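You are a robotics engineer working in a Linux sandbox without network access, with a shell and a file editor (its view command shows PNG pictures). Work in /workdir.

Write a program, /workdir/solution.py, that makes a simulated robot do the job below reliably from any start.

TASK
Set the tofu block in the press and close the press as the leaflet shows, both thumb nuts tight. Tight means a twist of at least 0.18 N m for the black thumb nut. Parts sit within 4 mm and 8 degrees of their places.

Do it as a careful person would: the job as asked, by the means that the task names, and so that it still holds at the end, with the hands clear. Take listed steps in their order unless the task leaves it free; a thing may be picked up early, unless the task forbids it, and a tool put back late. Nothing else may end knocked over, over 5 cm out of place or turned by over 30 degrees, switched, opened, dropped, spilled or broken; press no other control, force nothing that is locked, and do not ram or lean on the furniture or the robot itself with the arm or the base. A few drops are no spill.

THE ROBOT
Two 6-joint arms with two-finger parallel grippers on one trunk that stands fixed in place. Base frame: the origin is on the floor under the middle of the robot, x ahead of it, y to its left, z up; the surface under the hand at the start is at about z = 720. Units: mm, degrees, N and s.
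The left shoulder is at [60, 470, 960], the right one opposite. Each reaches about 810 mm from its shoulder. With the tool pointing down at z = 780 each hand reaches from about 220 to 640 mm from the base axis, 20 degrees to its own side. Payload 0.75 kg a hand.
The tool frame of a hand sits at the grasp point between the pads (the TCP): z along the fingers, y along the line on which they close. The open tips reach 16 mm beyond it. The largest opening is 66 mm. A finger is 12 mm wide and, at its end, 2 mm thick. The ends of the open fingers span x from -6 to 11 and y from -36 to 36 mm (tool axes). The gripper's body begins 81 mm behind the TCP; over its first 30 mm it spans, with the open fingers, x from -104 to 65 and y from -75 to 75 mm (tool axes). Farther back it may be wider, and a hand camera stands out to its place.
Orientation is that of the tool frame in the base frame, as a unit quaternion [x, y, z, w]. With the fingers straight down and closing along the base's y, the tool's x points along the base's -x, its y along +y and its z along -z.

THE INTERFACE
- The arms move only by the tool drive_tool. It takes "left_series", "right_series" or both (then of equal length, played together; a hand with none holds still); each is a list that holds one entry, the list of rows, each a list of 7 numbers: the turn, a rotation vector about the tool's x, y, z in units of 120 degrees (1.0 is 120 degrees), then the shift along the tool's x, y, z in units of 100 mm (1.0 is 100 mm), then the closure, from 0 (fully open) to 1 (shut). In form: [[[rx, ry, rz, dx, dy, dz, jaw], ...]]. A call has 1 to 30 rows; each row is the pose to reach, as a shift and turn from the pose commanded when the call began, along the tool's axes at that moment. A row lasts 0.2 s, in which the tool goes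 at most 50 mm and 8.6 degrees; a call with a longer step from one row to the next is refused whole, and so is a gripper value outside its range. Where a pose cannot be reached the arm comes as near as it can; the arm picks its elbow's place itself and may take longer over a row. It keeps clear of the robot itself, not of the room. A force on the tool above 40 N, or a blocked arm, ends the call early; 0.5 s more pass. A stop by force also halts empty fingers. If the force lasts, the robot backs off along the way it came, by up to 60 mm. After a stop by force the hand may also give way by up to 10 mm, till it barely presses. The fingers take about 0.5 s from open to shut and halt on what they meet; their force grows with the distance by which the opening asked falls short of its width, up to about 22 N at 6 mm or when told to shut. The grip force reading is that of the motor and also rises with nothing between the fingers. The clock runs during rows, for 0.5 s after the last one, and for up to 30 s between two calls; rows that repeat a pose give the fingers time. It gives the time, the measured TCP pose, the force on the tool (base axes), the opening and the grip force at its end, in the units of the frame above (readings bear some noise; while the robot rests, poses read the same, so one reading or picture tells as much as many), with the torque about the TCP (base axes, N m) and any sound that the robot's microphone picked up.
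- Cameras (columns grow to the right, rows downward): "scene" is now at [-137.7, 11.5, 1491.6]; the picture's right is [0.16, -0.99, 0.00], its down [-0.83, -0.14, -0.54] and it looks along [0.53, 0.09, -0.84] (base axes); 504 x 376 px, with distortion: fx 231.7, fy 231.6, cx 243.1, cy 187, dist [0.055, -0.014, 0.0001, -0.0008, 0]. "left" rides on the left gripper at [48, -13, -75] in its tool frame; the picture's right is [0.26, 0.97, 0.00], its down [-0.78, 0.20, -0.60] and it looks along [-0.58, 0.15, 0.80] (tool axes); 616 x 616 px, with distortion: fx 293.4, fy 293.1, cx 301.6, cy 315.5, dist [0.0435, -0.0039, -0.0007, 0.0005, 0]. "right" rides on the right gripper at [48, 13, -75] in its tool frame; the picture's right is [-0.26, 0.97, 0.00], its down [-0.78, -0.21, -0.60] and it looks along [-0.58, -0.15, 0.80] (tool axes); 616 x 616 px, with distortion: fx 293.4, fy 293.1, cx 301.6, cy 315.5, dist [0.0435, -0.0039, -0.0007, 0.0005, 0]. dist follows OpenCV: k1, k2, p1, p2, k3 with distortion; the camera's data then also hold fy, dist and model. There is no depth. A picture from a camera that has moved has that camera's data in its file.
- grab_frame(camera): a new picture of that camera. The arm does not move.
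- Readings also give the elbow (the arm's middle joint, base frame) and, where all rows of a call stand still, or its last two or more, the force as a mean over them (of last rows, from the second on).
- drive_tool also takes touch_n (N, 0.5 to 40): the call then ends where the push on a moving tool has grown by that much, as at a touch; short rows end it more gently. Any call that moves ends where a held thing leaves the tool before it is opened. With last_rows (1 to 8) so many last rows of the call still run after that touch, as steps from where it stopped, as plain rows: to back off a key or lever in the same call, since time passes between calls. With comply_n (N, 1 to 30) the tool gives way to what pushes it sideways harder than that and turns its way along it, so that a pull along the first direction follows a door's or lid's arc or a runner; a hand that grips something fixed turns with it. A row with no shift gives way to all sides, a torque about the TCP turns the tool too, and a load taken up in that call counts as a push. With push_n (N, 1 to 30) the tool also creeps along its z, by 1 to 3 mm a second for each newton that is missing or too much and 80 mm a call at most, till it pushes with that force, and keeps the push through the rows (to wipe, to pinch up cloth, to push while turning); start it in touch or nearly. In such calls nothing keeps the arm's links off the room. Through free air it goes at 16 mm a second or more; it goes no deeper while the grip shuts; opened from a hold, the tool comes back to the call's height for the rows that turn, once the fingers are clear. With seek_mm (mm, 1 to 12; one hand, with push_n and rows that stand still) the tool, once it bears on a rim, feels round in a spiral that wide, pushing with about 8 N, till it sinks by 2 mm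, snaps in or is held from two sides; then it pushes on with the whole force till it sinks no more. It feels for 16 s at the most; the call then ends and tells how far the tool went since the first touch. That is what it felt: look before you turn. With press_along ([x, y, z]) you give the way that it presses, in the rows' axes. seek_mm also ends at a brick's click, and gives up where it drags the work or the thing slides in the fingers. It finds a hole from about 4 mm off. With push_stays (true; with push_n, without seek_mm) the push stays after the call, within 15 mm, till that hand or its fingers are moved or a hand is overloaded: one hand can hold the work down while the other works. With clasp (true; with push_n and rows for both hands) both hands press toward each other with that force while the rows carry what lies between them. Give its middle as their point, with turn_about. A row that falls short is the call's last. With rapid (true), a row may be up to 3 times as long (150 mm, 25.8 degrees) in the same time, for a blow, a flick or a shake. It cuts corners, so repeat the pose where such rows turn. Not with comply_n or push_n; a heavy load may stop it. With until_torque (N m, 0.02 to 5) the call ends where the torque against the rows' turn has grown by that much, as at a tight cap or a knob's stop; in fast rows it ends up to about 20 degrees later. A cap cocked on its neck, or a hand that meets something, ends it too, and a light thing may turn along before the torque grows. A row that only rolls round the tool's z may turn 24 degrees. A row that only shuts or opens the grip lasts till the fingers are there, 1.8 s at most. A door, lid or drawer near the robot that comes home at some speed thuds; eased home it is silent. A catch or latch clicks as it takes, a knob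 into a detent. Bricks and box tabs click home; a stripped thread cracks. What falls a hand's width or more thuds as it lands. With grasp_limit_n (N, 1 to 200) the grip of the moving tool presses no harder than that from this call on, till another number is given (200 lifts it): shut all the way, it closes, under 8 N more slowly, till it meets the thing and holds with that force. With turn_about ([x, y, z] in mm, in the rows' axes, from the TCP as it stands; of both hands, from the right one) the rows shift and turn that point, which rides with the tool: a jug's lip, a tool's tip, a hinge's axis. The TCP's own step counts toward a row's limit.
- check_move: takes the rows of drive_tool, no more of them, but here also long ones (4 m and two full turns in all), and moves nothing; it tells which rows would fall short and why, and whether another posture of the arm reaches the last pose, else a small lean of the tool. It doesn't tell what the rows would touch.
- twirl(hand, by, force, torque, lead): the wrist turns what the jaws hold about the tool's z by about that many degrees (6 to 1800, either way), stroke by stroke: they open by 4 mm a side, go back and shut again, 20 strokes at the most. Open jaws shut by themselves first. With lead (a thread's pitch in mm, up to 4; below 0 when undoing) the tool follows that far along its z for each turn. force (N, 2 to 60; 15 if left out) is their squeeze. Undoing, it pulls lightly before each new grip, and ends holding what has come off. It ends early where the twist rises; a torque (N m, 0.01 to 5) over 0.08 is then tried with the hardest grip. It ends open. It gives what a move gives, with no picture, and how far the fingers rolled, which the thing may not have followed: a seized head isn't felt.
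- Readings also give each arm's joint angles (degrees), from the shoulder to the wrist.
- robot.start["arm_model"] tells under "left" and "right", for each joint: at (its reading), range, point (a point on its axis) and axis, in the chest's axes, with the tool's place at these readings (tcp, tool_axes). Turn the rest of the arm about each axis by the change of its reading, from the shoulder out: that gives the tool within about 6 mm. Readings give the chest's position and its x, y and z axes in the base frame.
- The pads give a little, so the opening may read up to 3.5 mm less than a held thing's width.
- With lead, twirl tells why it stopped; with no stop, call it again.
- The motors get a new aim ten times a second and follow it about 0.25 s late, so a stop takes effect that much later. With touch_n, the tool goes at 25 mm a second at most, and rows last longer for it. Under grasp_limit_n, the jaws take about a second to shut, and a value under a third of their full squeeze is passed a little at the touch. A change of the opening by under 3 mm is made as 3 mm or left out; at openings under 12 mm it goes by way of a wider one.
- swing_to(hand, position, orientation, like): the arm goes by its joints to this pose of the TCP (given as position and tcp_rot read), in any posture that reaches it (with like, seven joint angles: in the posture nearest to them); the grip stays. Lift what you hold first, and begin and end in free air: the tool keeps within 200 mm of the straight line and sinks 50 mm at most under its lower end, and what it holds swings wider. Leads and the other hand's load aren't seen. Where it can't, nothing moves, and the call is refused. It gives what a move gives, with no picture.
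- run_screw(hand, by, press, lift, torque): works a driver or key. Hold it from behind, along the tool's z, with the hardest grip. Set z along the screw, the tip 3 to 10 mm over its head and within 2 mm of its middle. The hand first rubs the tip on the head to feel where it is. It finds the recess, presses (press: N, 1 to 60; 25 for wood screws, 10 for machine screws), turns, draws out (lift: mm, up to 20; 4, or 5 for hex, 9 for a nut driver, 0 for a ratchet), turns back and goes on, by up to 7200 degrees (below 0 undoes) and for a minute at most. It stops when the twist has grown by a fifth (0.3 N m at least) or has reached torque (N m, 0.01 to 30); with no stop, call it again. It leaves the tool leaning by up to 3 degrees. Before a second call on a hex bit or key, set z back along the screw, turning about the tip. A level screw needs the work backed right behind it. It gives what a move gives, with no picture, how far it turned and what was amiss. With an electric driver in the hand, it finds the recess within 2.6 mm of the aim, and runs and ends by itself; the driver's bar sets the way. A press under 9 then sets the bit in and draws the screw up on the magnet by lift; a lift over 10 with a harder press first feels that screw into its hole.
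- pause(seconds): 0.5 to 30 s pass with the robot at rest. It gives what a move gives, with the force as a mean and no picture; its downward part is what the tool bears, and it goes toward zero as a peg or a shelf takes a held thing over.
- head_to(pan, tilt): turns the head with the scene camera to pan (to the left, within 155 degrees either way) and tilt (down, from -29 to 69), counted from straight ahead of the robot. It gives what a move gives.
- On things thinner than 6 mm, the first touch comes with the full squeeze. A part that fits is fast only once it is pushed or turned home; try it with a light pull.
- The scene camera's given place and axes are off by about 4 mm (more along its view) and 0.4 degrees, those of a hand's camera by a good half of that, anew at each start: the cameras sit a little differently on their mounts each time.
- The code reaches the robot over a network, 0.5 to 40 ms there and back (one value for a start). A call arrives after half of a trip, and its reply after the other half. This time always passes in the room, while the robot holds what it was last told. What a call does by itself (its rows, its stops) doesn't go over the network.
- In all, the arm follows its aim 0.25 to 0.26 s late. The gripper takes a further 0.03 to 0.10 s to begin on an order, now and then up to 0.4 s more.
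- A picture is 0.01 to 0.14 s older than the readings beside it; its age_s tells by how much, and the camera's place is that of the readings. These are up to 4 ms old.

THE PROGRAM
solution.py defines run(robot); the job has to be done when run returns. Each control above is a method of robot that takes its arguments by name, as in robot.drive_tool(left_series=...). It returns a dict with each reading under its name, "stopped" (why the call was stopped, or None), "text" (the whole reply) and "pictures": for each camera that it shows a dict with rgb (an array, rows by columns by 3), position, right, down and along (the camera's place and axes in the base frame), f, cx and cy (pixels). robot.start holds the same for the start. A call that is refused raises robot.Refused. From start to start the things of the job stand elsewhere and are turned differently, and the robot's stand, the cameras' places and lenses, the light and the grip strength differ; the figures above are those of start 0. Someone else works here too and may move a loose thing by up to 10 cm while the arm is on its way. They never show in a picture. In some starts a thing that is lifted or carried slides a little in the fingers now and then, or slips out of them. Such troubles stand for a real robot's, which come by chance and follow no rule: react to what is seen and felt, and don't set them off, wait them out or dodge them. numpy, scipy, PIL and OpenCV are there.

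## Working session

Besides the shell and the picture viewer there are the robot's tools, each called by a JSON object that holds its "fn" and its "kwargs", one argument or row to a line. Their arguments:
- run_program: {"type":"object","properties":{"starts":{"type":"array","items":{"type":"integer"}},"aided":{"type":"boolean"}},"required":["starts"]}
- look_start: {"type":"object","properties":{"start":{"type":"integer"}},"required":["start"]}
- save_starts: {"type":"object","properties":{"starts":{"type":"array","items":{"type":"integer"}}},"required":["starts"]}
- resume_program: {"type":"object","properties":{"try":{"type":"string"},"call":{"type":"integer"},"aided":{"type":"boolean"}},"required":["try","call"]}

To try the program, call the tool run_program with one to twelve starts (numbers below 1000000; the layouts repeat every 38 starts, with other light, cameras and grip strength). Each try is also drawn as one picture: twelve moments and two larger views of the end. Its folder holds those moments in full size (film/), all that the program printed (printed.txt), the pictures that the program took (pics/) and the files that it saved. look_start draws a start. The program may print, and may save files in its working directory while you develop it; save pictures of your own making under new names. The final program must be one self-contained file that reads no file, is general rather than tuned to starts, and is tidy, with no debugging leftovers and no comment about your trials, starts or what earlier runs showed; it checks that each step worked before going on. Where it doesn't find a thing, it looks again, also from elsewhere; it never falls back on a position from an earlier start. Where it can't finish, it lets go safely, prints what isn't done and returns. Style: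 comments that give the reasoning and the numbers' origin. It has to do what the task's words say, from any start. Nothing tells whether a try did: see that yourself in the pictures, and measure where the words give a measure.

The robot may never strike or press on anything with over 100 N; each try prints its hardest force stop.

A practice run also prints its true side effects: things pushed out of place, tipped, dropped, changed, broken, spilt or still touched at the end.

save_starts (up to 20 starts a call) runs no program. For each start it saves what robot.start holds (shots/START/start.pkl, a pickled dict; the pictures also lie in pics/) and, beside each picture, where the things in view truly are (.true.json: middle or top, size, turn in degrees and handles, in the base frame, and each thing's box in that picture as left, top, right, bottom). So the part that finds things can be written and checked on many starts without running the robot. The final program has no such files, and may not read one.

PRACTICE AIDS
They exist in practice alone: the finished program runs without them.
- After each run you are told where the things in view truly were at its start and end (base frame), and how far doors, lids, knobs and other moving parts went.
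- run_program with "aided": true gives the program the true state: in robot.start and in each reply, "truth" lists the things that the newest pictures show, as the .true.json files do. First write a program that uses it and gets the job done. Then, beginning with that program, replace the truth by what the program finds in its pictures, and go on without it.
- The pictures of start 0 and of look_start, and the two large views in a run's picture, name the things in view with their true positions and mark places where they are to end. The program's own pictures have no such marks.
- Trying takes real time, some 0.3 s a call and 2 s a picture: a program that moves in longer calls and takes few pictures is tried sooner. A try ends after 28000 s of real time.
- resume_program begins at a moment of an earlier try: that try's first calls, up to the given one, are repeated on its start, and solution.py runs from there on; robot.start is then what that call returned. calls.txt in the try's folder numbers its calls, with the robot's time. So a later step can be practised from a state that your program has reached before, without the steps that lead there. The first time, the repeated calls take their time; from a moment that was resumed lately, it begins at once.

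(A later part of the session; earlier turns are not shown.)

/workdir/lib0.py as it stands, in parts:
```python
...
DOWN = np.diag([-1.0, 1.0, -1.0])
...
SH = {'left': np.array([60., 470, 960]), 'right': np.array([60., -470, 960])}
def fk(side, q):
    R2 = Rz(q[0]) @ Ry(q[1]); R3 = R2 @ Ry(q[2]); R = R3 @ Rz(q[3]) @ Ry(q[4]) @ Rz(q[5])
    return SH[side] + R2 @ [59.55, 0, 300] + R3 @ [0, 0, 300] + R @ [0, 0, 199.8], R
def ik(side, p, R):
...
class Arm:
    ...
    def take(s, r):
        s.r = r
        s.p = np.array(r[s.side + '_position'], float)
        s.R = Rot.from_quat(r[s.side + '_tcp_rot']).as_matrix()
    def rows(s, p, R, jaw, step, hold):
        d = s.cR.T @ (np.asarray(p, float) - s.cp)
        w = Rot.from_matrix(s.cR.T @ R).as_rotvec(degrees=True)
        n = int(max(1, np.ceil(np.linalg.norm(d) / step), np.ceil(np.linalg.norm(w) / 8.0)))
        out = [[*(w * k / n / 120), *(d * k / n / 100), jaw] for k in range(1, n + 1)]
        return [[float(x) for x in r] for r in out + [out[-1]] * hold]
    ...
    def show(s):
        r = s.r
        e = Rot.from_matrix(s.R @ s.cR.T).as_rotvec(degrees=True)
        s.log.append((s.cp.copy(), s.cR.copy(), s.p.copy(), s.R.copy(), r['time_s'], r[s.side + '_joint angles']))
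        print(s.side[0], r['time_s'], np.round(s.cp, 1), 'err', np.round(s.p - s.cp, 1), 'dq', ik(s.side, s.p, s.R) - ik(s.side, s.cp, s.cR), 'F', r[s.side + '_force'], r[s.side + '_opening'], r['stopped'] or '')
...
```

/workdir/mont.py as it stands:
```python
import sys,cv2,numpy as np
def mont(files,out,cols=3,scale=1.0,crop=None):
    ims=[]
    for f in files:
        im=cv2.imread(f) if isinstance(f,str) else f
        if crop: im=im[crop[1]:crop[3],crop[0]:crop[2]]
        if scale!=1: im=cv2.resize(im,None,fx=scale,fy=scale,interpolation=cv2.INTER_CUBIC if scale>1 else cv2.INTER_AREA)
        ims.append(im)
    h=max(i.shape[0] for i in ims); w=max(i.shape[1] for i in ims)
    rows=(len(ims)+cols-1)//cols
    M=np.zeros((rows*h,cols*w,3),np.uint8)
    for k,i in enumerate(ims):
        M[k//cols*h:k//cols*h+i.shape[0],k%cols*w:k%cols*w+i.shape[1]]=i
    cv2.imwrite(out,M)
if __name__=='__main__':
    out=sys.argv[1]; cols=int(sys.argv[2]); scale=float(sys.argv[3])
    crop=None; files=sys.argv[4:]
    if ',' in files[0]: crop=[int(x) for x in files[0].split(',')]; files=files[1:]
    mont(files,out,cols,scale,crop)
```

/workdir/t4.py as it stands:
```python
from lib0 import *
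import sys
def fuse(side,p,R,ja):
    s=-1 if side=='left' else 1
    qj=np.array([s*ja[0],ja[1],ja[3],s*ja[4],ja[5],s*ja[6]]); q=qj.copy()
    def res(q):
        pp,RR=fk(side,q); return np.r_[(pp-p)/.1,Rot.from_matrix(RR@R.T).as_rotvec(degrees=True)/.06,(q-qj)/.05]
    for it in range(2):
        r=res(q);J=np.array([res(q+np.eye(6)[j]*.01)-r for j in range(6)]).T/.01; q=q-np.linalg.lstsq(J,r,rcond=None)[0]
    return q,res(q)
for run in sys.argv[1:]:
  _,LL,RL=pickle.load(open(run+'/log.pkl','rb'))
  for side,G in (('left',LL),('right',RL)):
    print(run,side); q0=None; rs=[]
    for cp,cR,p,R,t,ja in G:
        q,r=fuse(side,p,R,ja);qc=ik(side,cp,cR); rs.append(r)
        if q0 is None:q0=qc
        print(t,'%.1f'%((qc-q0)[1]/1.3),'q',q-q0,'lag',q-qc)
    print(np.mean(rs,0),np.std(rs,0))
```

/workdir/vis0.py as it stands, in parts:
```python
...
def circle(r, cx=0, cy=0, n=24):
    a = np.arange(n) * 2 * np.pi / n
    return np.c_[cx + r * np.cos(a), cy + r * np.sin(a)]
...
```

```bash
cd /workdir; cat lib0.py | sed 's/^        print(s.side\[0\].*$/        s.log[-1] += (r[s.side+"_force"], r[s.side+"_moment"])/' > solution.py; cat >> solution.py <<'E'
def run(robot):
    L, R = Arm(robot, 'left'), Arm(robot, 'right')
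    def raw(a, r):
        a.take(r); a.show()
    Q = {}
    for a, P in ((L, [400, 170, 880.]), (R, [400, -120, 880.])):
        a.cp, a.cR = np.array(P), DOWN
        raw(a, robot.swing_to(hand=a.side, position=P, orientation=[0, 1, 0, 0]))
        Q[a.side] = ik(a.side, a.cp, a.cR)
    def both(dl, dr):
        kw = {}
        for a, d in ((L, dl), (R, dr)):
            p, Rm = fk(a.side, Q[a.side] + d)
            kw[a.side + '_series'] = [a.rows(p, Rm, 0., 40, 0)]; a.cp, a.cR = p, Rm
        r = robot.drive_tool(**kw); raw(L, r); raw(R, r)
    seq = list(range(0, 25)) + list(range(25, 0, -1))
    for k in seq * 2:
        both(k * np.array([0, 0, .1, 0, 0, 0]), k * np.array([.1, 0, 0, 0, 0, .1]))
    for k in seq:
        both(k * np.array([0, 0, 0, .1, .1, 0]), k * np.array([0, .2, 0, 0, 0, 0]))
    for k in range(15): both(np.zeros(6), np.zeros(6))
    pickle.dump(([], L.log, R.log), open('log.pkl', 'wb'))
E
cat > plot.py <<'E'
import cv2,numpy as np
COL=[(0,0,255),(0,160,0),(255,0,0),(0,140,255),(200,0,200),(160,160,0)]
def plot(series,title='',w=520,h=330):
    im=np.full((h,w,3),255,np.uint8)
    X=np.concatenate([s[0] for s in series]);Y=np.concatenate([s[1] for s in series])
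    x0,x1,y0,y1=X.min(),X.max()+1e-9,Y.min(),Y.max()+1e-9
    f=lambda x,y:(int(45+(x-x0)/(x1-x0)*(w-55)),int(h-20-(y-y0)/(y1-y0)*(h-45)))
    for y in np.linspace(y0,y1,5): cv2.putText(im,'%.2f'%y,(0,f(x0,y)[1]+4),0,.4,(0,0,0)); cv2.line(im,f(x0,y),f(x1,y),(225,225,225))
    for x in np.linspace(x0,x1,5): cv2.putText(im,'%.1f'%x,(f(x,y0)[0]-20,h-4),0,.4,(0,0,0))
    for k,s in enumerate(series):
        P=[f(x,y) for x,y in zip(s[0],s[1])]
        if len(s)<3: cv2.polylines(im,[np.array(P)],False,COL[k%6],1,cv2.LINE_AA)
        for p in P: cv2.circle(im,p,2,COL[k%6],-1)
    cv2.putText(im,title,(50,15),0,.5,(0,0,0)); return im
E
```

```text
(no output)
```

{"fn": "run_program", "kwargs": {
  "starts": [1]
}}

```text
start 1: the program ran to its end; ended at 125 s after 167 calls; force stops 0; side effects: none; picture: runs/008_start1/film.png
truly, at the start (base frame, mm): press basket middle [459.0, 257.0, 752.0], turned -56.0 degrees; tofu block middle [293.0, 238.0, 747.0], turned -109.0 degrees; pressing plate middle [358.0, 57.0, 743.0], turned -71.0 degrees; cross bar middle [437.0, -205.0, 745.0], turned -90.0 degrees; white collar middle [251.0, -188.0, 734.0], turned -118.0 degrees; white collar middle [362.0, -65.0, 734.0], turned -70.0 degrees; black thumb nut middle [248.0, -290.0, 740.0], turned -14.0 degrees; black thumb nut middle [359.0, -286.0, 740.0], turned -53.0 degrees; grey prep board middle [407.0, 20.0, 729.0], turned -90.0 degrees; tofu press base middle [487.0, 20.0, 782.0], turned -90.0 degrees; black sign middle [268.0, -565.0, 762.0], turned -90.0 degrees; sign foot middle [267.0, -565.0, 731.0], turned -90.0 degrees; tofu press leaflet middle [721.0, -41.0, 853.0], turned -92.0 degrees
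truly, at the end (base frame, mm): press basket middle [459.0, 257.0, 752.0], turned -56.0 degrees; tofu block middle [293.0, 238.0, 747.0], turned -109.0 degrees; pressing plate middle [358.0, 57.0, 743.0], turned -71.0 degrees; cross bar middle [437.0, -205.0, 745.0], turned -90.0 degrees; white collar middle [251.0, -188.0, 734.0], turned -118.0 degrees; white collar middle [362.0, -65.0, 734.0], turned -70.0 degrees; black thumb nut middle [248.0, -290.0, 740.0], turned -14.0 degrees; black thumb nut middle [359.0, -286.0, 740.0], turned -53.0 degrees; grey prep board middle [407.0, 20.0, 729.0], turned -90.0 degrees; tofu press base middle [487.0, 20.0, 782.0], turned -90.0 degrees; tofu press leaflet middle [721.0, -41.0, 853.0], turned -92.0 degrees; red pusher middle [342.0, 590.0, 763.0], turned -90.0 degrees
```

```bash
cd /workdir; cat > t5.py <<'E'
import sys; run=sys.argv.pop(1)
from t4 import *
from plot import plot
from mont import mont
_,LL,RL=pickle.load(open(run+'/log.pkl','rb'))
D={}
for side,G in (('left',LL),('right',RL)):
    q=np.array([fuse(side,g[2],g[3],g[5])[0] for g in G]);qc=np.array([ik(side,g[0],g[1]) for g in G]); D[side]=(q-qc[0],qc-qc[0])
ims=[]
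for side,j,rs in (('left',2,[(1,51),(51,101)]),('right',0,[(1,51),(51,101)]),('right',5,[(1,51),(51,101)]),('left',3,[(101,151)]),('left',4,[(101,151)]),('right',1,[(101,151)])):
    q,qc=D[side]; ims.append(plot([(qc[a:b,j],q[a:b,j]) for a,b in rs],f'{side} joint {j} q vs cmd'))
for side in D:
    q,qc=D[side]; ims.append(plot([(np.arange(len(q)),(q-qc)[:,j]) for j in range(6)],side+' lag r g b or mag cy'))
mont(ims,'v/a.png',3,1)
E
python3 t5.py $(ls -d runs/*start1 | tail -1)
```

```text
(no output)
```

View /workdir/v/a.png

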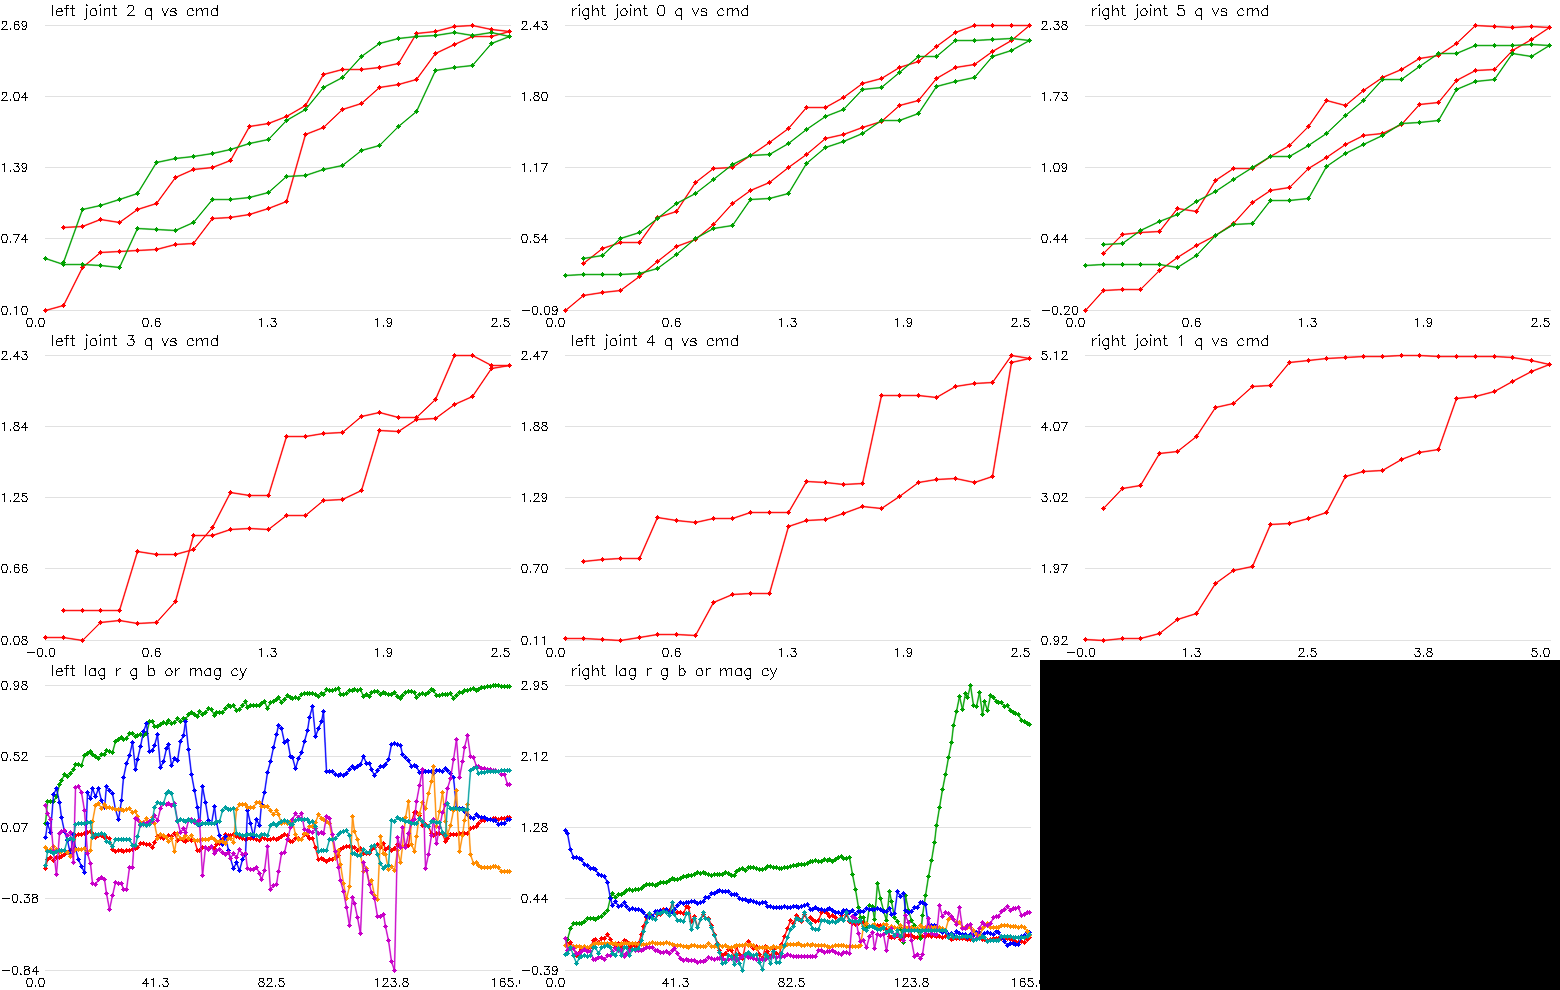

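```bash
cd /workdir; cat > t6.py <<'E'
import sys; run=sys.argv.pop(1)
from t4 import *
from plot import plot
from mont import mont
_,LL,RL=pickle.load(open(run+'/log.pkl','rb'))
def jac(side,q):
    p0,R0=fk(side,q);J=np.zeros((6,6))
    for i in range(6):
        d=q.copy();d[i]+=0.01;p,R=fk(side,d)
        J[:3,i]=(p-p0)/1000/np.radians(0.01);J[3:,i]=Rot.from_matrix(R@R0.T).as_rotvec()/np.radians(0.01)
    return J
ims=[]
for side,G,j,a,b,sc in (('left',LL,2,1,101,.3),('left',LL,4,101,151,2),('right',RL,1,101,165,.5),('right',RL,0,1,101,.3)):
    q=np.array([fuse(side,g[2],g[3],g[5])[0] for g in G]);qc=np.array([ik(side,g[0],g[1]) for g in G])
    tau=np.array([jac(side,x).T@np.r_[g[6],g[7]] for x,g in zip(q,G)]); n=np.arange(a,b)
    ims.append(plot([(n,(q-qc)[a:b,j]),(n,tau[a:b,j]*sc)],f'{side} {j} lag(red) tau*{sc}',780))
    ims.append(plot([(n,(q-q[a])[a:b,k]) for k in range(6) if k!=j and not(j==0 and k==5) and not (j==4 and k==3)],f'{side} others',780))
mont(ims,'v/a.png',2,1)
print([ (g[5][0],g[5][6]) for g in RL[51:75]])
E
python3 t6.py $(ls -d runs/*start1 | tail -1)
```

```text
[(46.1, 46.0), (46.1, 46.0), (46.1, 46.0), (46.1, 46.0), (46.1, 46.0), (46.1, 46.0), (46.2, 46.1), (46.4, 46.3), (46.5, 46.4), (46.5, 46.4), (46.7, 46.6), (46.7, 46.6), (46.8, 46.6), (47.0, 46.9), (47.2, 47.0), (47.2, 47.1), (47.3, 47.2), (47.4, 47.3), (47.4, 47.3), (47.5, 47.3), (47.7, 47.6), (47.7, 47.7), (47.8, 47.7), (48.0, 47.9)]
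```

View /workdir/v/a.png

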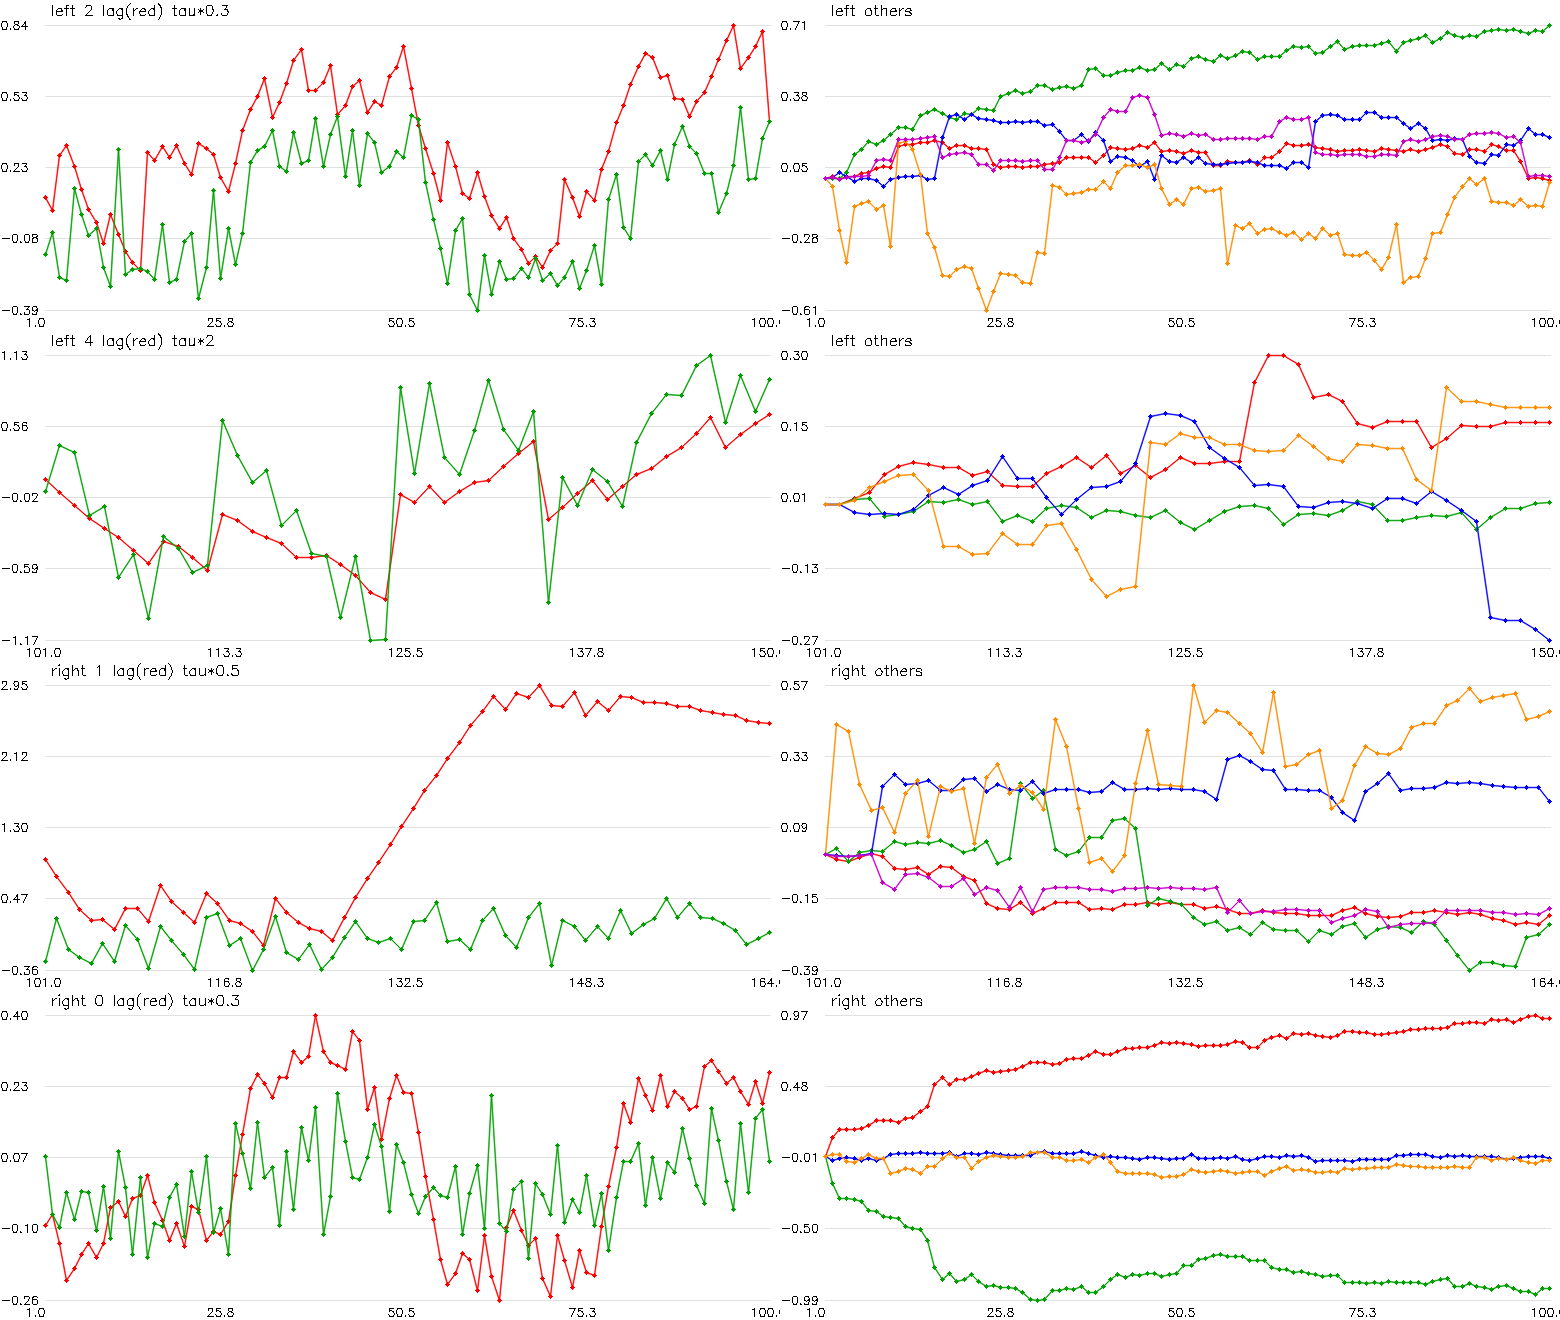

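```bash
cd /workdir; cat lib0.py | sed 's/^        print(s.side\[0\].*$/        s.log[-1] += (r[s.side+"_force"], r[s.side+"_moment"])/' > solution.py; cat >> solution.py <<'E'
def run(robot):
    L, R = Arm(robot, 'left'), Arm(robot, 'right')
    rng = np.random.default_rng(0)
    tags = []
    def raw(a, r):
        a.take(r); a.show()
    P = {'left': np.array([390, 130, 870.]), 'right': np.array([400, -110, 870.])}
    for a in (L, R):
        a.cp, a.cR = P[a.side], DOWN
        raw(a, robot.swing_to(hand=a.side, position=list(P[a.side]), orientation=[0, 1, 0, 0]))
    tags.append('init')
    def both(fn, tag):
        kw = {}
        for a in (L, R):
            rows = []
            for p, Rm in fn(a):
                rows.append([float(x) for x in (*(Rot.from_matrix(a.cR.T @ Rm).as_rotvec(degrees=True) / 120), *(a.cR.T @ (p - a.cp) / 100), 0)])
            kw[a.side + '_series'] = [rows]; a.cp, a.cR = p, Rm
        r = robot.drive_tool(**kw); raw(L, r); raw(R, r); tags.append(tag)
    def line(d, n, hold=0):
        return lambda a: [(a.cp + (P[a.side] + d - a.cp) * min(k / n, 1), DOWN) for k in range(1, n + 1 + hold)]
    for n, hold, tag in ((1, 0, 'fast'), (1, 2, 'hold'), (4, 0, 'slow')):
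        for rep in range(7):
            both(line(np.array([0, 0, 70.]), 2), 'up')
            for z in (30, 20, 10, 0):
                both(line(np.r_[rng.normal(0, 1., 2), z], n, hold), tag)
    def shake(d, amp, pat):
        def fn(a):
            q = ik(a.side, P[a.side] + d, DOWN)
            return [fk(a.side, q + amp * k) for k in pat]
        return fn
    for amp, pat, tag in ((np.array([.5, 0, .9, .6, .9, 0]), [1, 1, -.8, -.8, .6, .6, -.4, -.4, .2, 0], 'shakeA'),
                          (np.array([.5, 2., .9, .6, .9, 0]), [1, 1, -.8, -.8, .6, .6, -.4, -.4, .2, 0], 'shakeB'),
                          (np.array([.8, 0, 1.2, .8, 1., 0]), [-1, -1, 0], 'hook')):
        for rep in range(14):
            both(shake(np.r_[rng.normal(0, 1., 2), 10], amp, pat), tag)
    pickle.dump((tags, L.log, R.log), open('log.pkl', 'wb'))
E
cat > t7.py <<'E'
import sys; runs=sys.argv[1:]; sys.argv=sys.argv[:1]
from t4 import *
for run in runs:
  tags,LL,RL=pickle.load(open(run+'/log.pkl','rb')); tags=np.array(tags)
  for side,G in (('left',LL),('right',RL)):
    q=np.array([fuse(side,g[2],g[3],g[5])[0] for g in G]);qc=np.array([ik(side,g[0],g[1]) for g in G])
    u=G[0][0]-SH[side];u[2]=0;u/=np.linalg.norm(u);B=np.array([u,np.cross([0,0,1],u),[0,0,1]])
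    e=np.array([B@(g[2]-g[0]) for g in G]); lag=q-qc
    for t in ['fast','hold','slow','shakeA','shakeB','hook']:
        m=tags==t; m2=m[1:]&m[:-1]
        print(run[-7:],side,t,'mean',e[m].mean(0),'sd',e[m].std(0),'stepsd',np.sqrt((np.diff(e,axis=0)[m2]**2).mean(0)),'lag',lag[m].mean(0),lag[m].std(0))
E
```

```text
(no output)
```

{"fn": "run_program", "kwargs": {
  "starts": [2,4]
}}

```text
start 2: the program ran to its end; ended at 199 s after 149 calls; force stops 0; side effects: none; picture: runs/009_start2/film.png
truly, at the start (base frame, mm): press basket middle [492.0, 259.0, 752.0], turned -13.0 degrees; tofu block middle [281.0, 274.0, 747.0], turned 88.0 degrees; pressing plate middle [282.0, 103.0, 743.0], turned -20.0 degrees; cross bar middle [437.0, -205.0, 745.0], turned -90.0 degrees; white collar middle [502.0, 159.0, 734.0], turned 72.0 degrees; white collar middle [360.0, -3.0, 734.0], turned -144.0 degrees; black thumb nut middle [362.0, -184.0, 740.0], turned 75.0 degrees; black thumb nut middle [252.0, -305.0, 740.0], turned 135.0 degrees; grey prep board middle [407.0, 20.0, 729.0], turned -90.0 degrees; tofu press base middle [487.0, 20.0, 782.0], turned -90.0 degrees
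truly, at the end (base frame, mm): press basket middle [492.0, 259.0, 752.0], turned -13.0 degrees; tofu block middle [281.0, 274.0, 747.0], turned 88.0 degrees; pressing plate middle [282.0, 103.0, 743.0], turned -20.0 degrees; cross bar middle [437.0, -205.0, 745.0], turned -90.0 degrees; white collar middle [502.0, 159.0, 734.0], turned 72.0 degrees; white collar middle [360.0, -3.0, 734.0], turned -144.0 degrees; black thumb nut middle [362.0, -184.0, 740.0], turned 75.0 degrees; black thumb nut middle [252.0, -305.0, 740.0], turned 135.0 degrees; grey prep board middle [407.0, 20.0, 729.0], turned -90.0 degrees; tofu press base middle [487.0, 20.0, 782.0], turned -90.0 degrees; tofu press leaflet middle [709.0, -52.0, 853.0], turned -84.0 degrees

start 4: the program ran to its end; ended at 200 s after 149 calls; force stops 0; side effects: none; picture: runs/009_start4/film.png
truly, at the start (base frame, mm): press basket middle [525.0, 265.0, 752.0], turned -14.0 degrees; tofu block middle [322.0, 280.0, 747.0], turned -90.0 degrees; pressing plate middle [298.0, 176.0, 743.0], turned 0.0 degrees; cross bar middle [437.0, -155.0, 745.0], turned -90.0 degrees; white collar middle [274.0, -69.0, 734.0], turned 21.0 degrees; white collar middle [382.0, 77.0, 734.0], turned 64.0 degrees; black thumb nut middle [380.0, -77.0, 740.0], turned 143.0 degrees; black thumb nut middle [537.0, -73.0, 740.0], turned -35.0 degrees; grey prep board middle [407.0, 70.0, 729.0], turned -90.0 degrees; tofu press base middle [487.0, 70.0, 782.0], turned -90.0 degrees; tofu press leaflet middle [722.0, -6.0, 853.0], turned -84.0 degrees
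truly, at the end (base frame, mm): press basket middle [525.0, 265.0, 752.0], turned -14.0 degrees; tofu block middle [322.0, 280.0, 747.0], turned -90.0 degrees; pressing plate middle [298.0, 176.0, 743.0], turned 0.0 degrees; cross bar middle [437.0, -155.0, 745.0], turned -90.0 degrees; white collar middle [274.0, -69.0, 734.0], turned 21.0 degrees; white collar middle [382.0, 77.0, 734.0], turned 64.0 degrees; black thumb nut middle [380.0, -77.0, 740.0], turned 143.0 degrees; black thumb nut middle [537.0, -73.0, 740.0], turned -35.0 degrees; grey prep board middle [407.0, 70.0, 729.0], turned -90.0 degrees; tofu press base middle [487.0, 70.0, 782.0], turned -90.0 degrees; tofu press leaflet middle [722.0, -6.0, 853.0], turned -84.0 degrees; black sign middle [268.0, -515.0, 762.0], turned -90.0 degrees; sign foot middle [267.0, -515.0, 731.0], turned -90.0 degrees
```

```bash
cd /workdir; python3 t7.py runs/009* | sed 's/  */ /g'
```

```text
_start2 left fast mean [-0.58 -0.05 -0.84] sd [0.38 1.06 0.83] stepsd [0.48 1.28 1.04] lag [ 0.07 0.27 -0.28 -0.19 0.51 0.22] [0.13 0.12 0.12 0.02 0.1 0.14]
_start2 left hold mean [-0.63 0.12 -0.97] sd [0.41 0.88 0.74] stepsd [0.34 1.4 1.01] lag [ 0.1 0.26 -0.24 -0.22 0.46 0.27] [0.11 0.11 0.11 0.03 0.08 0.11]
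_start2 left slow mean [-0.66 -0.21 -0.99] sd [0.42 0.9 0.33] stepsd [0.66 1.22 0.48] lag [ 0.07 0.25 -0.23 -0.24 0.45 0.23] [0.11 0.07 0.11 0.03 0.07 0.13]
_start2 left shakeA mean [ -4.25 -0.63 -11.86] sd [0.64 0.46 1.17] stepsd [0.9 0.49 1.7 ] lag [ 0. 1.22 0.38 -0.19 0.1 0.09] [0.05 0.15 0.12 0.08 0.15 0.08]
_start2 left shakeB mean [ -4.12 -0.49 -11.88] sd [0.72 0.75 0.73] stepsd [0.77 0.97 1.08] lag [-0.05 1.25 0.34 -0.02 0.1 -0.01] [0.08 0.1 0.15 0.06 0.1 0.07]
_start2 left hook mean [-0.36 -2.28 -8.32] sd [0.54 0.42 1.77] stepsd [0.78 0.52 2.96] lag [-0.19 1.02 -0.02 -0.21 -0.3 0.08] [0.05 0.18 0.18 0.12 0.18 0.15]
_start2 right fast mean [-1.08 0.15 -2.37] sd [0.42 0.67 0.88] stepsd [0.45 0.9 0.96] lag [-0.01 0.2 0.13 0.08 0.04 -0.13] [0.08 0.14 0.15 0.02 0.11 0.09]
_start2 right hold mean [-1.24 0.2 -3.04] sd [0.49 0.86 1.12] stepsd [0.7 1.26 1.5 ] lag [-0.01 0.22 0.23 0.09 -0.06 -0.16] [0.1 0.11 0.17 0.01 0.14 0.1 ]
_start2 right slow mean [-1.07 0.64 -2.95] sd [0.34 0.94 1.12] stepsd [0.5 1.09 1.35] lag [ 0.04 0.25 0.16 0.09 -0.02 -0.13] [0.11 0.15 0.1 0.01 0.06 0.11]
_start2 right shakeA mean [-3.51 0.26 -9.86] sd [0.55 0.63 1.88] stepsd [0.65 0.91 2.1 ] lag [ 0.03 0.94 0.36 -0. 0.06 -0.06] [0.07 0.21 0.09 0.12 0.11 0.11]
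_start2 right shakeB mean [ -3.78 0.32 -13.12] sd [0.65 0.51 0.88] stepsd [0.85 0.76 1.49] lag [ 0.03 1.38 0.26 0.01 0.09 -0.06] [0.07 0.11 0.15 0.12 0.14 0.09]
_start2 right hook mean [ -0.86 -2. -10.9 ] sd [1.06 0.49 3.16] stepsd [1.37 0.57 4.33] lag [-0.17 1.29 -0.04 -0.17 -0.25 -0.01] [0.07 0.29 0.21 0.12 0.15 0.1 ]
_start4 left fast mean [-0.06 -0.57 -0.87] sd [0.72 0.76 1. ] stepsd [0.56 1.19 1.15] lag [-0. 0.27 -0.27 -0.17 0.34 -0.03] [0.1 0.23 0.32 0.05 0.26 0.11]
_start4 left hold mean [-0.55 -0.13 -1.87] sd [0.77 0.86 0.91] stepsd [0.44 1.29 1.06] lag [ 0.03 0.28 -0.09 -0.11 0.2 0. ] [0.1 0.18 0.25 0.01 0.16 0.1 ]
_start4 left slow mean [-0.86 0.01 -0.98] sd [0.53 0.87 0.67] stepsd [0.7 1.27 0.81] lag [ 0.04 0.15 -0.05 -0.09 0.27 -0. ] [0.1 0.08 0.15 0.02 0.11 0.1 ]
_start4 left shakeA mean [ -4.05 -0.61 -10.86] sd [0.97 0.54 1.73] stepsd [1.27 0.65 2.36] lag [-0.06 1.08 0.42 -0.02 0.03 -0.04] [0.06 0.16 0.16 0.1 0.09 0.09]
_start4 left shakeB mean [ -4.6 -0.26 -12.46] sd [0.84 1.19 0.97] stepsd [1.04 1.73 1.48] lag [-0.05 1.23 0.5 0.05 -0.01 -0.05] [0.16 0.16 0.2 0.07 0.1 0.13]
_start4 left hook mean [ 0.02 -2.04 -8.13] sd [0.55 0.48 1.26] stepsd [0.69 0.62 2.05] lag [-0.2 1.02 -0.06 -0.12 -0.34 -0. ] [0.09 0.17 0.2 0.14 0.21 0.13]
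_start4 right fast mean [-1.3 0.54 -2.24] sd [1.1 1.1 1.98] stepsd [0.7 0.87 2.43] lag [0.04 0.18 0.14 0.07 0.11 0.04] [0.13 0.26 0.38 0.01 0.23 0.15]
_start4 right hold mean [-0.98 0.71 -2.94] sd [0.75 0.82 1.91] stepsd [0.56 1.09 2.11] lag [0.05 0.29 0.09 0.07 0.05 0.05] [0.1 0.25 0.28 0.01 0.19 0.09]
_start4 right slow mean [-0.92 0.51 -2.4 ] sd [0.54 0.83 1.71] stepsd [0.73 1.14 2.17] lag [0.03 0.26 0.03 0.08 0.12 0.03] [0.09 0.2 0.14 0.02 0.08 0.1 ]
_start4 right shakeA mean [ -3.64 0.61 -10.01] sd [0.87 0.62 2.18] stepsd [1.13 1.05 2.31] lag [ 0.06 0.94 0.39 0.02 0.05 -0.02] [0.07 0.21 0.19 0.09 0.14 0.1 ]
_start4 right shakeB mean [ -4.4 0.34 -13.07] sd [1.07 1.23 1. ] stepsd [1.53 1.74 1.15] lag [ 0.04 1.25 0.48 0.01 -0.02 -0.05] [0.15 0.16 0.3 0.05 0.2 0.19]
_start4 right hook mean [ -0.8 -1.47 -10.41] sd [0.81 0.75 2.82] stepsd [1.13 0.81 3.95] lag [-0.13 1.19 0.02 -0.12 -0.31 -0. ] [0.08 0.27 0.22 0.1 0.27 0.11]
```

```bash
cd /workdir && ls -la && cat lib0.py && cat src/a_geo.py
```

```text
total 128
drwxr-xr-x  8 agent agent  4096 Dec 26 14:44 .
drwxr-xr-x 22 root  root   4096 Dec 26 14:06 ..
-rw-r--r--  1 agent agent  2414 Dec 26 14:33 ba.py
-rw-r--r--  1 agent agent  7169 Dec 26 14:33 ba006.pkl
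-rw-r--r--  1 agent agent  4658 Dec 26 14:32 cams006.pkl
-rw-r--r--  1 agent agent  3084 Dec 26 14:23 lib0.py
-rw-r--r--  1 agent agent   328 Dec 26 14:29 ml.py
-rw-r--r--  1 agent agent   879 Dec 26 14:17 mont.py
drwxr-xr-x  2 agent agent  4096 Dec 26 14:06 pics
-rw-r--r--  1 agent agent   893 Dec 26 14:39 plot.py
drwxr-xr-x 11 agent agent  4096 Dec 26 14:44 runs
drwxr-xr-x 40 agent agent  4096 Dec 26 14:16 shots
-rw-r--r--  1 agent agent  4821 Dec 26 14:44 solution.py
drwxr-xr-x  2 agent agent  4096 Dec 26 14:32 src
drwxr-xr-x  3 agent agent  4096 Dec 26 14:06 start0
-rw-r--r--  1 agent agent   606 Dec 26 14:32 t1.py
-rw-r--r--  1 agent agent   463 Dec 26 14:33 t2.py
-rw-r--r--  1 agent agent  1690 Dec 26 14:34 t3.py
-rw-r--r--  1 agent agent   825 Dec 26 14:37 t4.py
-rw-r--r--  1 agent agent   761 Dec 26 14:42 t5.py
-rw-r--r--  1 agent agent  1010 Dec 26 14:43 t6.py
-rw-r--r--  1 agent agent   708 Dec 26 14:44 t7.py
drwxr-xr-x  2 agent agent  4096 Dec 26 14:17 v
-rw-r--r--  1 agent agent 12612 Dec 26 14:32 vis0.py
-rw-r--r--  1 agent agent   492 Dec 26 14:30 zoom.py
import numpy as np, cv2, pickle, time
from scipy.spatial.transform import Rotation as Rot
np.set_printoptions(precision=2, suppress=True, linewidth=200)
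DOWN = np.diag([-1.0, 1.0, -1.0])
def Rz(d): return Rot.from_euler('z', d, degrees=True).as_matrix()
def Ry(d): return Rot.from_euler('y', d, degrees=True).as_matrix()
def Rx(d): return Rot.from_euler('x', d, degrees=True).as_matrix()
SH = {'left': np.array([60., 470, 960]), 'right': np.array([60., -470, 960])}
def fk(side, q):
    R2 = Rz(q[0]) @ Ry(q[1]); R3 = R2 @ Ry(q[2]); R = R3 @ Rz(q[3]) @ Ry(q[4]) @ Rz(q[5])
    return SH[side] + R2 @ [59.55, 0, 300] + R3 @ [0, 0, 300] + R @ [0, 0, 199.8], R
def ik(side, p, R):
    w = p - R[:, 2] * 199.8 - SH[side]
    a, b, off = np.hypot(59.55, 300), 300., np.degrees(np.arctan2(59.55, 300))
    d = np.linalg.norm(w)
    c = (d * d - a * a - b * b) / (2 * a * b)
    e = np.arccos(np.clip(c, -1, 1))
    q0 = np.degrees(np.arctan2(w[1], w[0]))
    q1 = np.degrees(np.arctan2(np.hypot(w[0], w[1]), w[2]) - np.arctan2(b * np.sin(e), a + b * np.cos(e))) - off
    q2 = np.degrees(e) + off
    M = (Rz(q0) @ Ry(q1 + q2)).T @ R
    return np.array([q0, q1, q2, *Rot.from_matrix(M).as_euler('ZYZ', degrees=True)])
class Arm:
    def __init__(s, robot, side):
        s.robot, s.side, s.jaw = robot, side, 0.0
        s.take(robot.start)
        s.cp, s.cR = s.p.copy(), s.R.copy()
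        s.log = []
    def take(s, r):
        s.r = r
        s.p = np.array(r[s.side + '_position'], float)
        s.R = Rot.from_quat(r[s.side + '_tcp_rot']).as_matrix()
    def rows(s, p, R, jaw, step, hold):
        d = s.cR.T @ (np.asarray(p, float) - s.cp)
        w = Rot.from_matrix(s.cR.T @ R).as_rotvec(degrees=True)
        n = int(max(1, np.ceil(np.linalg.norm(d) / step), np.ceil(np.linalg.norm(w) / 8.0)))
        out = [[*(w * k / n / 120), *(d * k / n / 100), jaw] for k in range(1, n + 1)]
        return [[float(x) for x in r] for r in out + [out[-1]] * hold]
    def go(s, p=None, R=None, jaw=None, step=40, hold=1, **kw):
        p = s.cp if p is None else np.asarray(p, float)
        R = s.cR if R is None else R
        assert np.linalg.norm(p - R[:, 2] * 199.8 - SH[s.side]) < 603, p
        if jaw is not None: s.jaw = jaw
        rows = s.rows(p, R, s.jaw, step, hold)
        r = s.robot.drive_tool(**{s.side + '_series': [rows]}, **kw)
        s.cp, s.cR = p.copy(), R.copy()
        s.take(r); s.show()
        return r
    def show(s):
        r = s.r
        e = Rot.from_matrix(s.R @ s.cR.T).as_rotvec(degrees=True)
        s.log.append((s.cp.copy(), s.cR.copy(), s.p.copy(), s.R.copy(), r['time_s'], r[s.side + '_joint angles']))
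        print(s.side[0], r['time_s'], np.round(s.cp, 1), 'err', np.round(s.p - s.cp, 1), 'dq', ik(s.side, s.p, s.R) - ik(s.side, s.cp, s.cR), 'F', r[s.side + '_force'], r[s.side + '_opening'], r['stopped'] or '')
    def snap(s, log):
        r = s.robot.grab_frame(camera=s.side)
        log.append(dict(side=s.side, pic=r['pictures'][s.side], truth=r.get('truth'), r={k: v for k, v in s.r.items() if k != 'pictures'}, cp=s.cp, cR=s.cR))
import cv2
import numpy as np
from scipy.spatial.transform import Rotation


# ---------------------------------------------------------------- rigid poses (4 x 4, mm)

def turn(axis, degrees):
    """Rotation matrix about an axis given as a vector or as 'x', 'y', 'z'."""
    axis = np.eye(3)['xyz'.index(axis)] if isinstance(axis, str) else unit(axis)
    return Rotation.from_rotvec(axis * degrees, degrees=True).as_matrix()


def unit(v):
    v = np.asarray(v, float)
    return v / np.maximum(np.linalg.norm(v, axis=-1, keepdims=True), 1e-12)


def pose(p=(0, 0, 0), R=None):
    T = np.eye(4)
    T[:3, 3] = p
    if R is not None:
        T[:3, :3] = R
    return T


def flat(x, y, z, yaw):
    """Pose of a thing that stands level."""
    return pose((x, y, z), turn('z', yaw))


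def inv(T):
    return pose(-T[:3, :3].T @ T[:3, 3], T[:3, :3].T)


def apply(T, points):
    return np.asarray(points, float) @ T[:3, :3].T + T[:3, 3]


def rotvec(R):
    return Rotation.from_matrix(R[:3, :3]).as_rotvec(degrees=True)


def from_six(v):
    """Pose from a shift (mm) and a rotation vector (degrees)."""
    return pose(v[:3], Rotation.from_rotvec(v[3:], degrees=True).as_matrix())


def to_six(T):
    return np.r_[T[:3, 3], rotvec(T)]


def yaw_of(T):
    return np.degrees(np.arctan2(T[1, 0], T[0, 0]))


def tilt_of(T):
    return np.degrees(np.arccos(np.clip(T[2, 2], -1, 1)))


def wrap(degrees, period=360.0):
    return (degrees + period / 2) % period - period / 2
```

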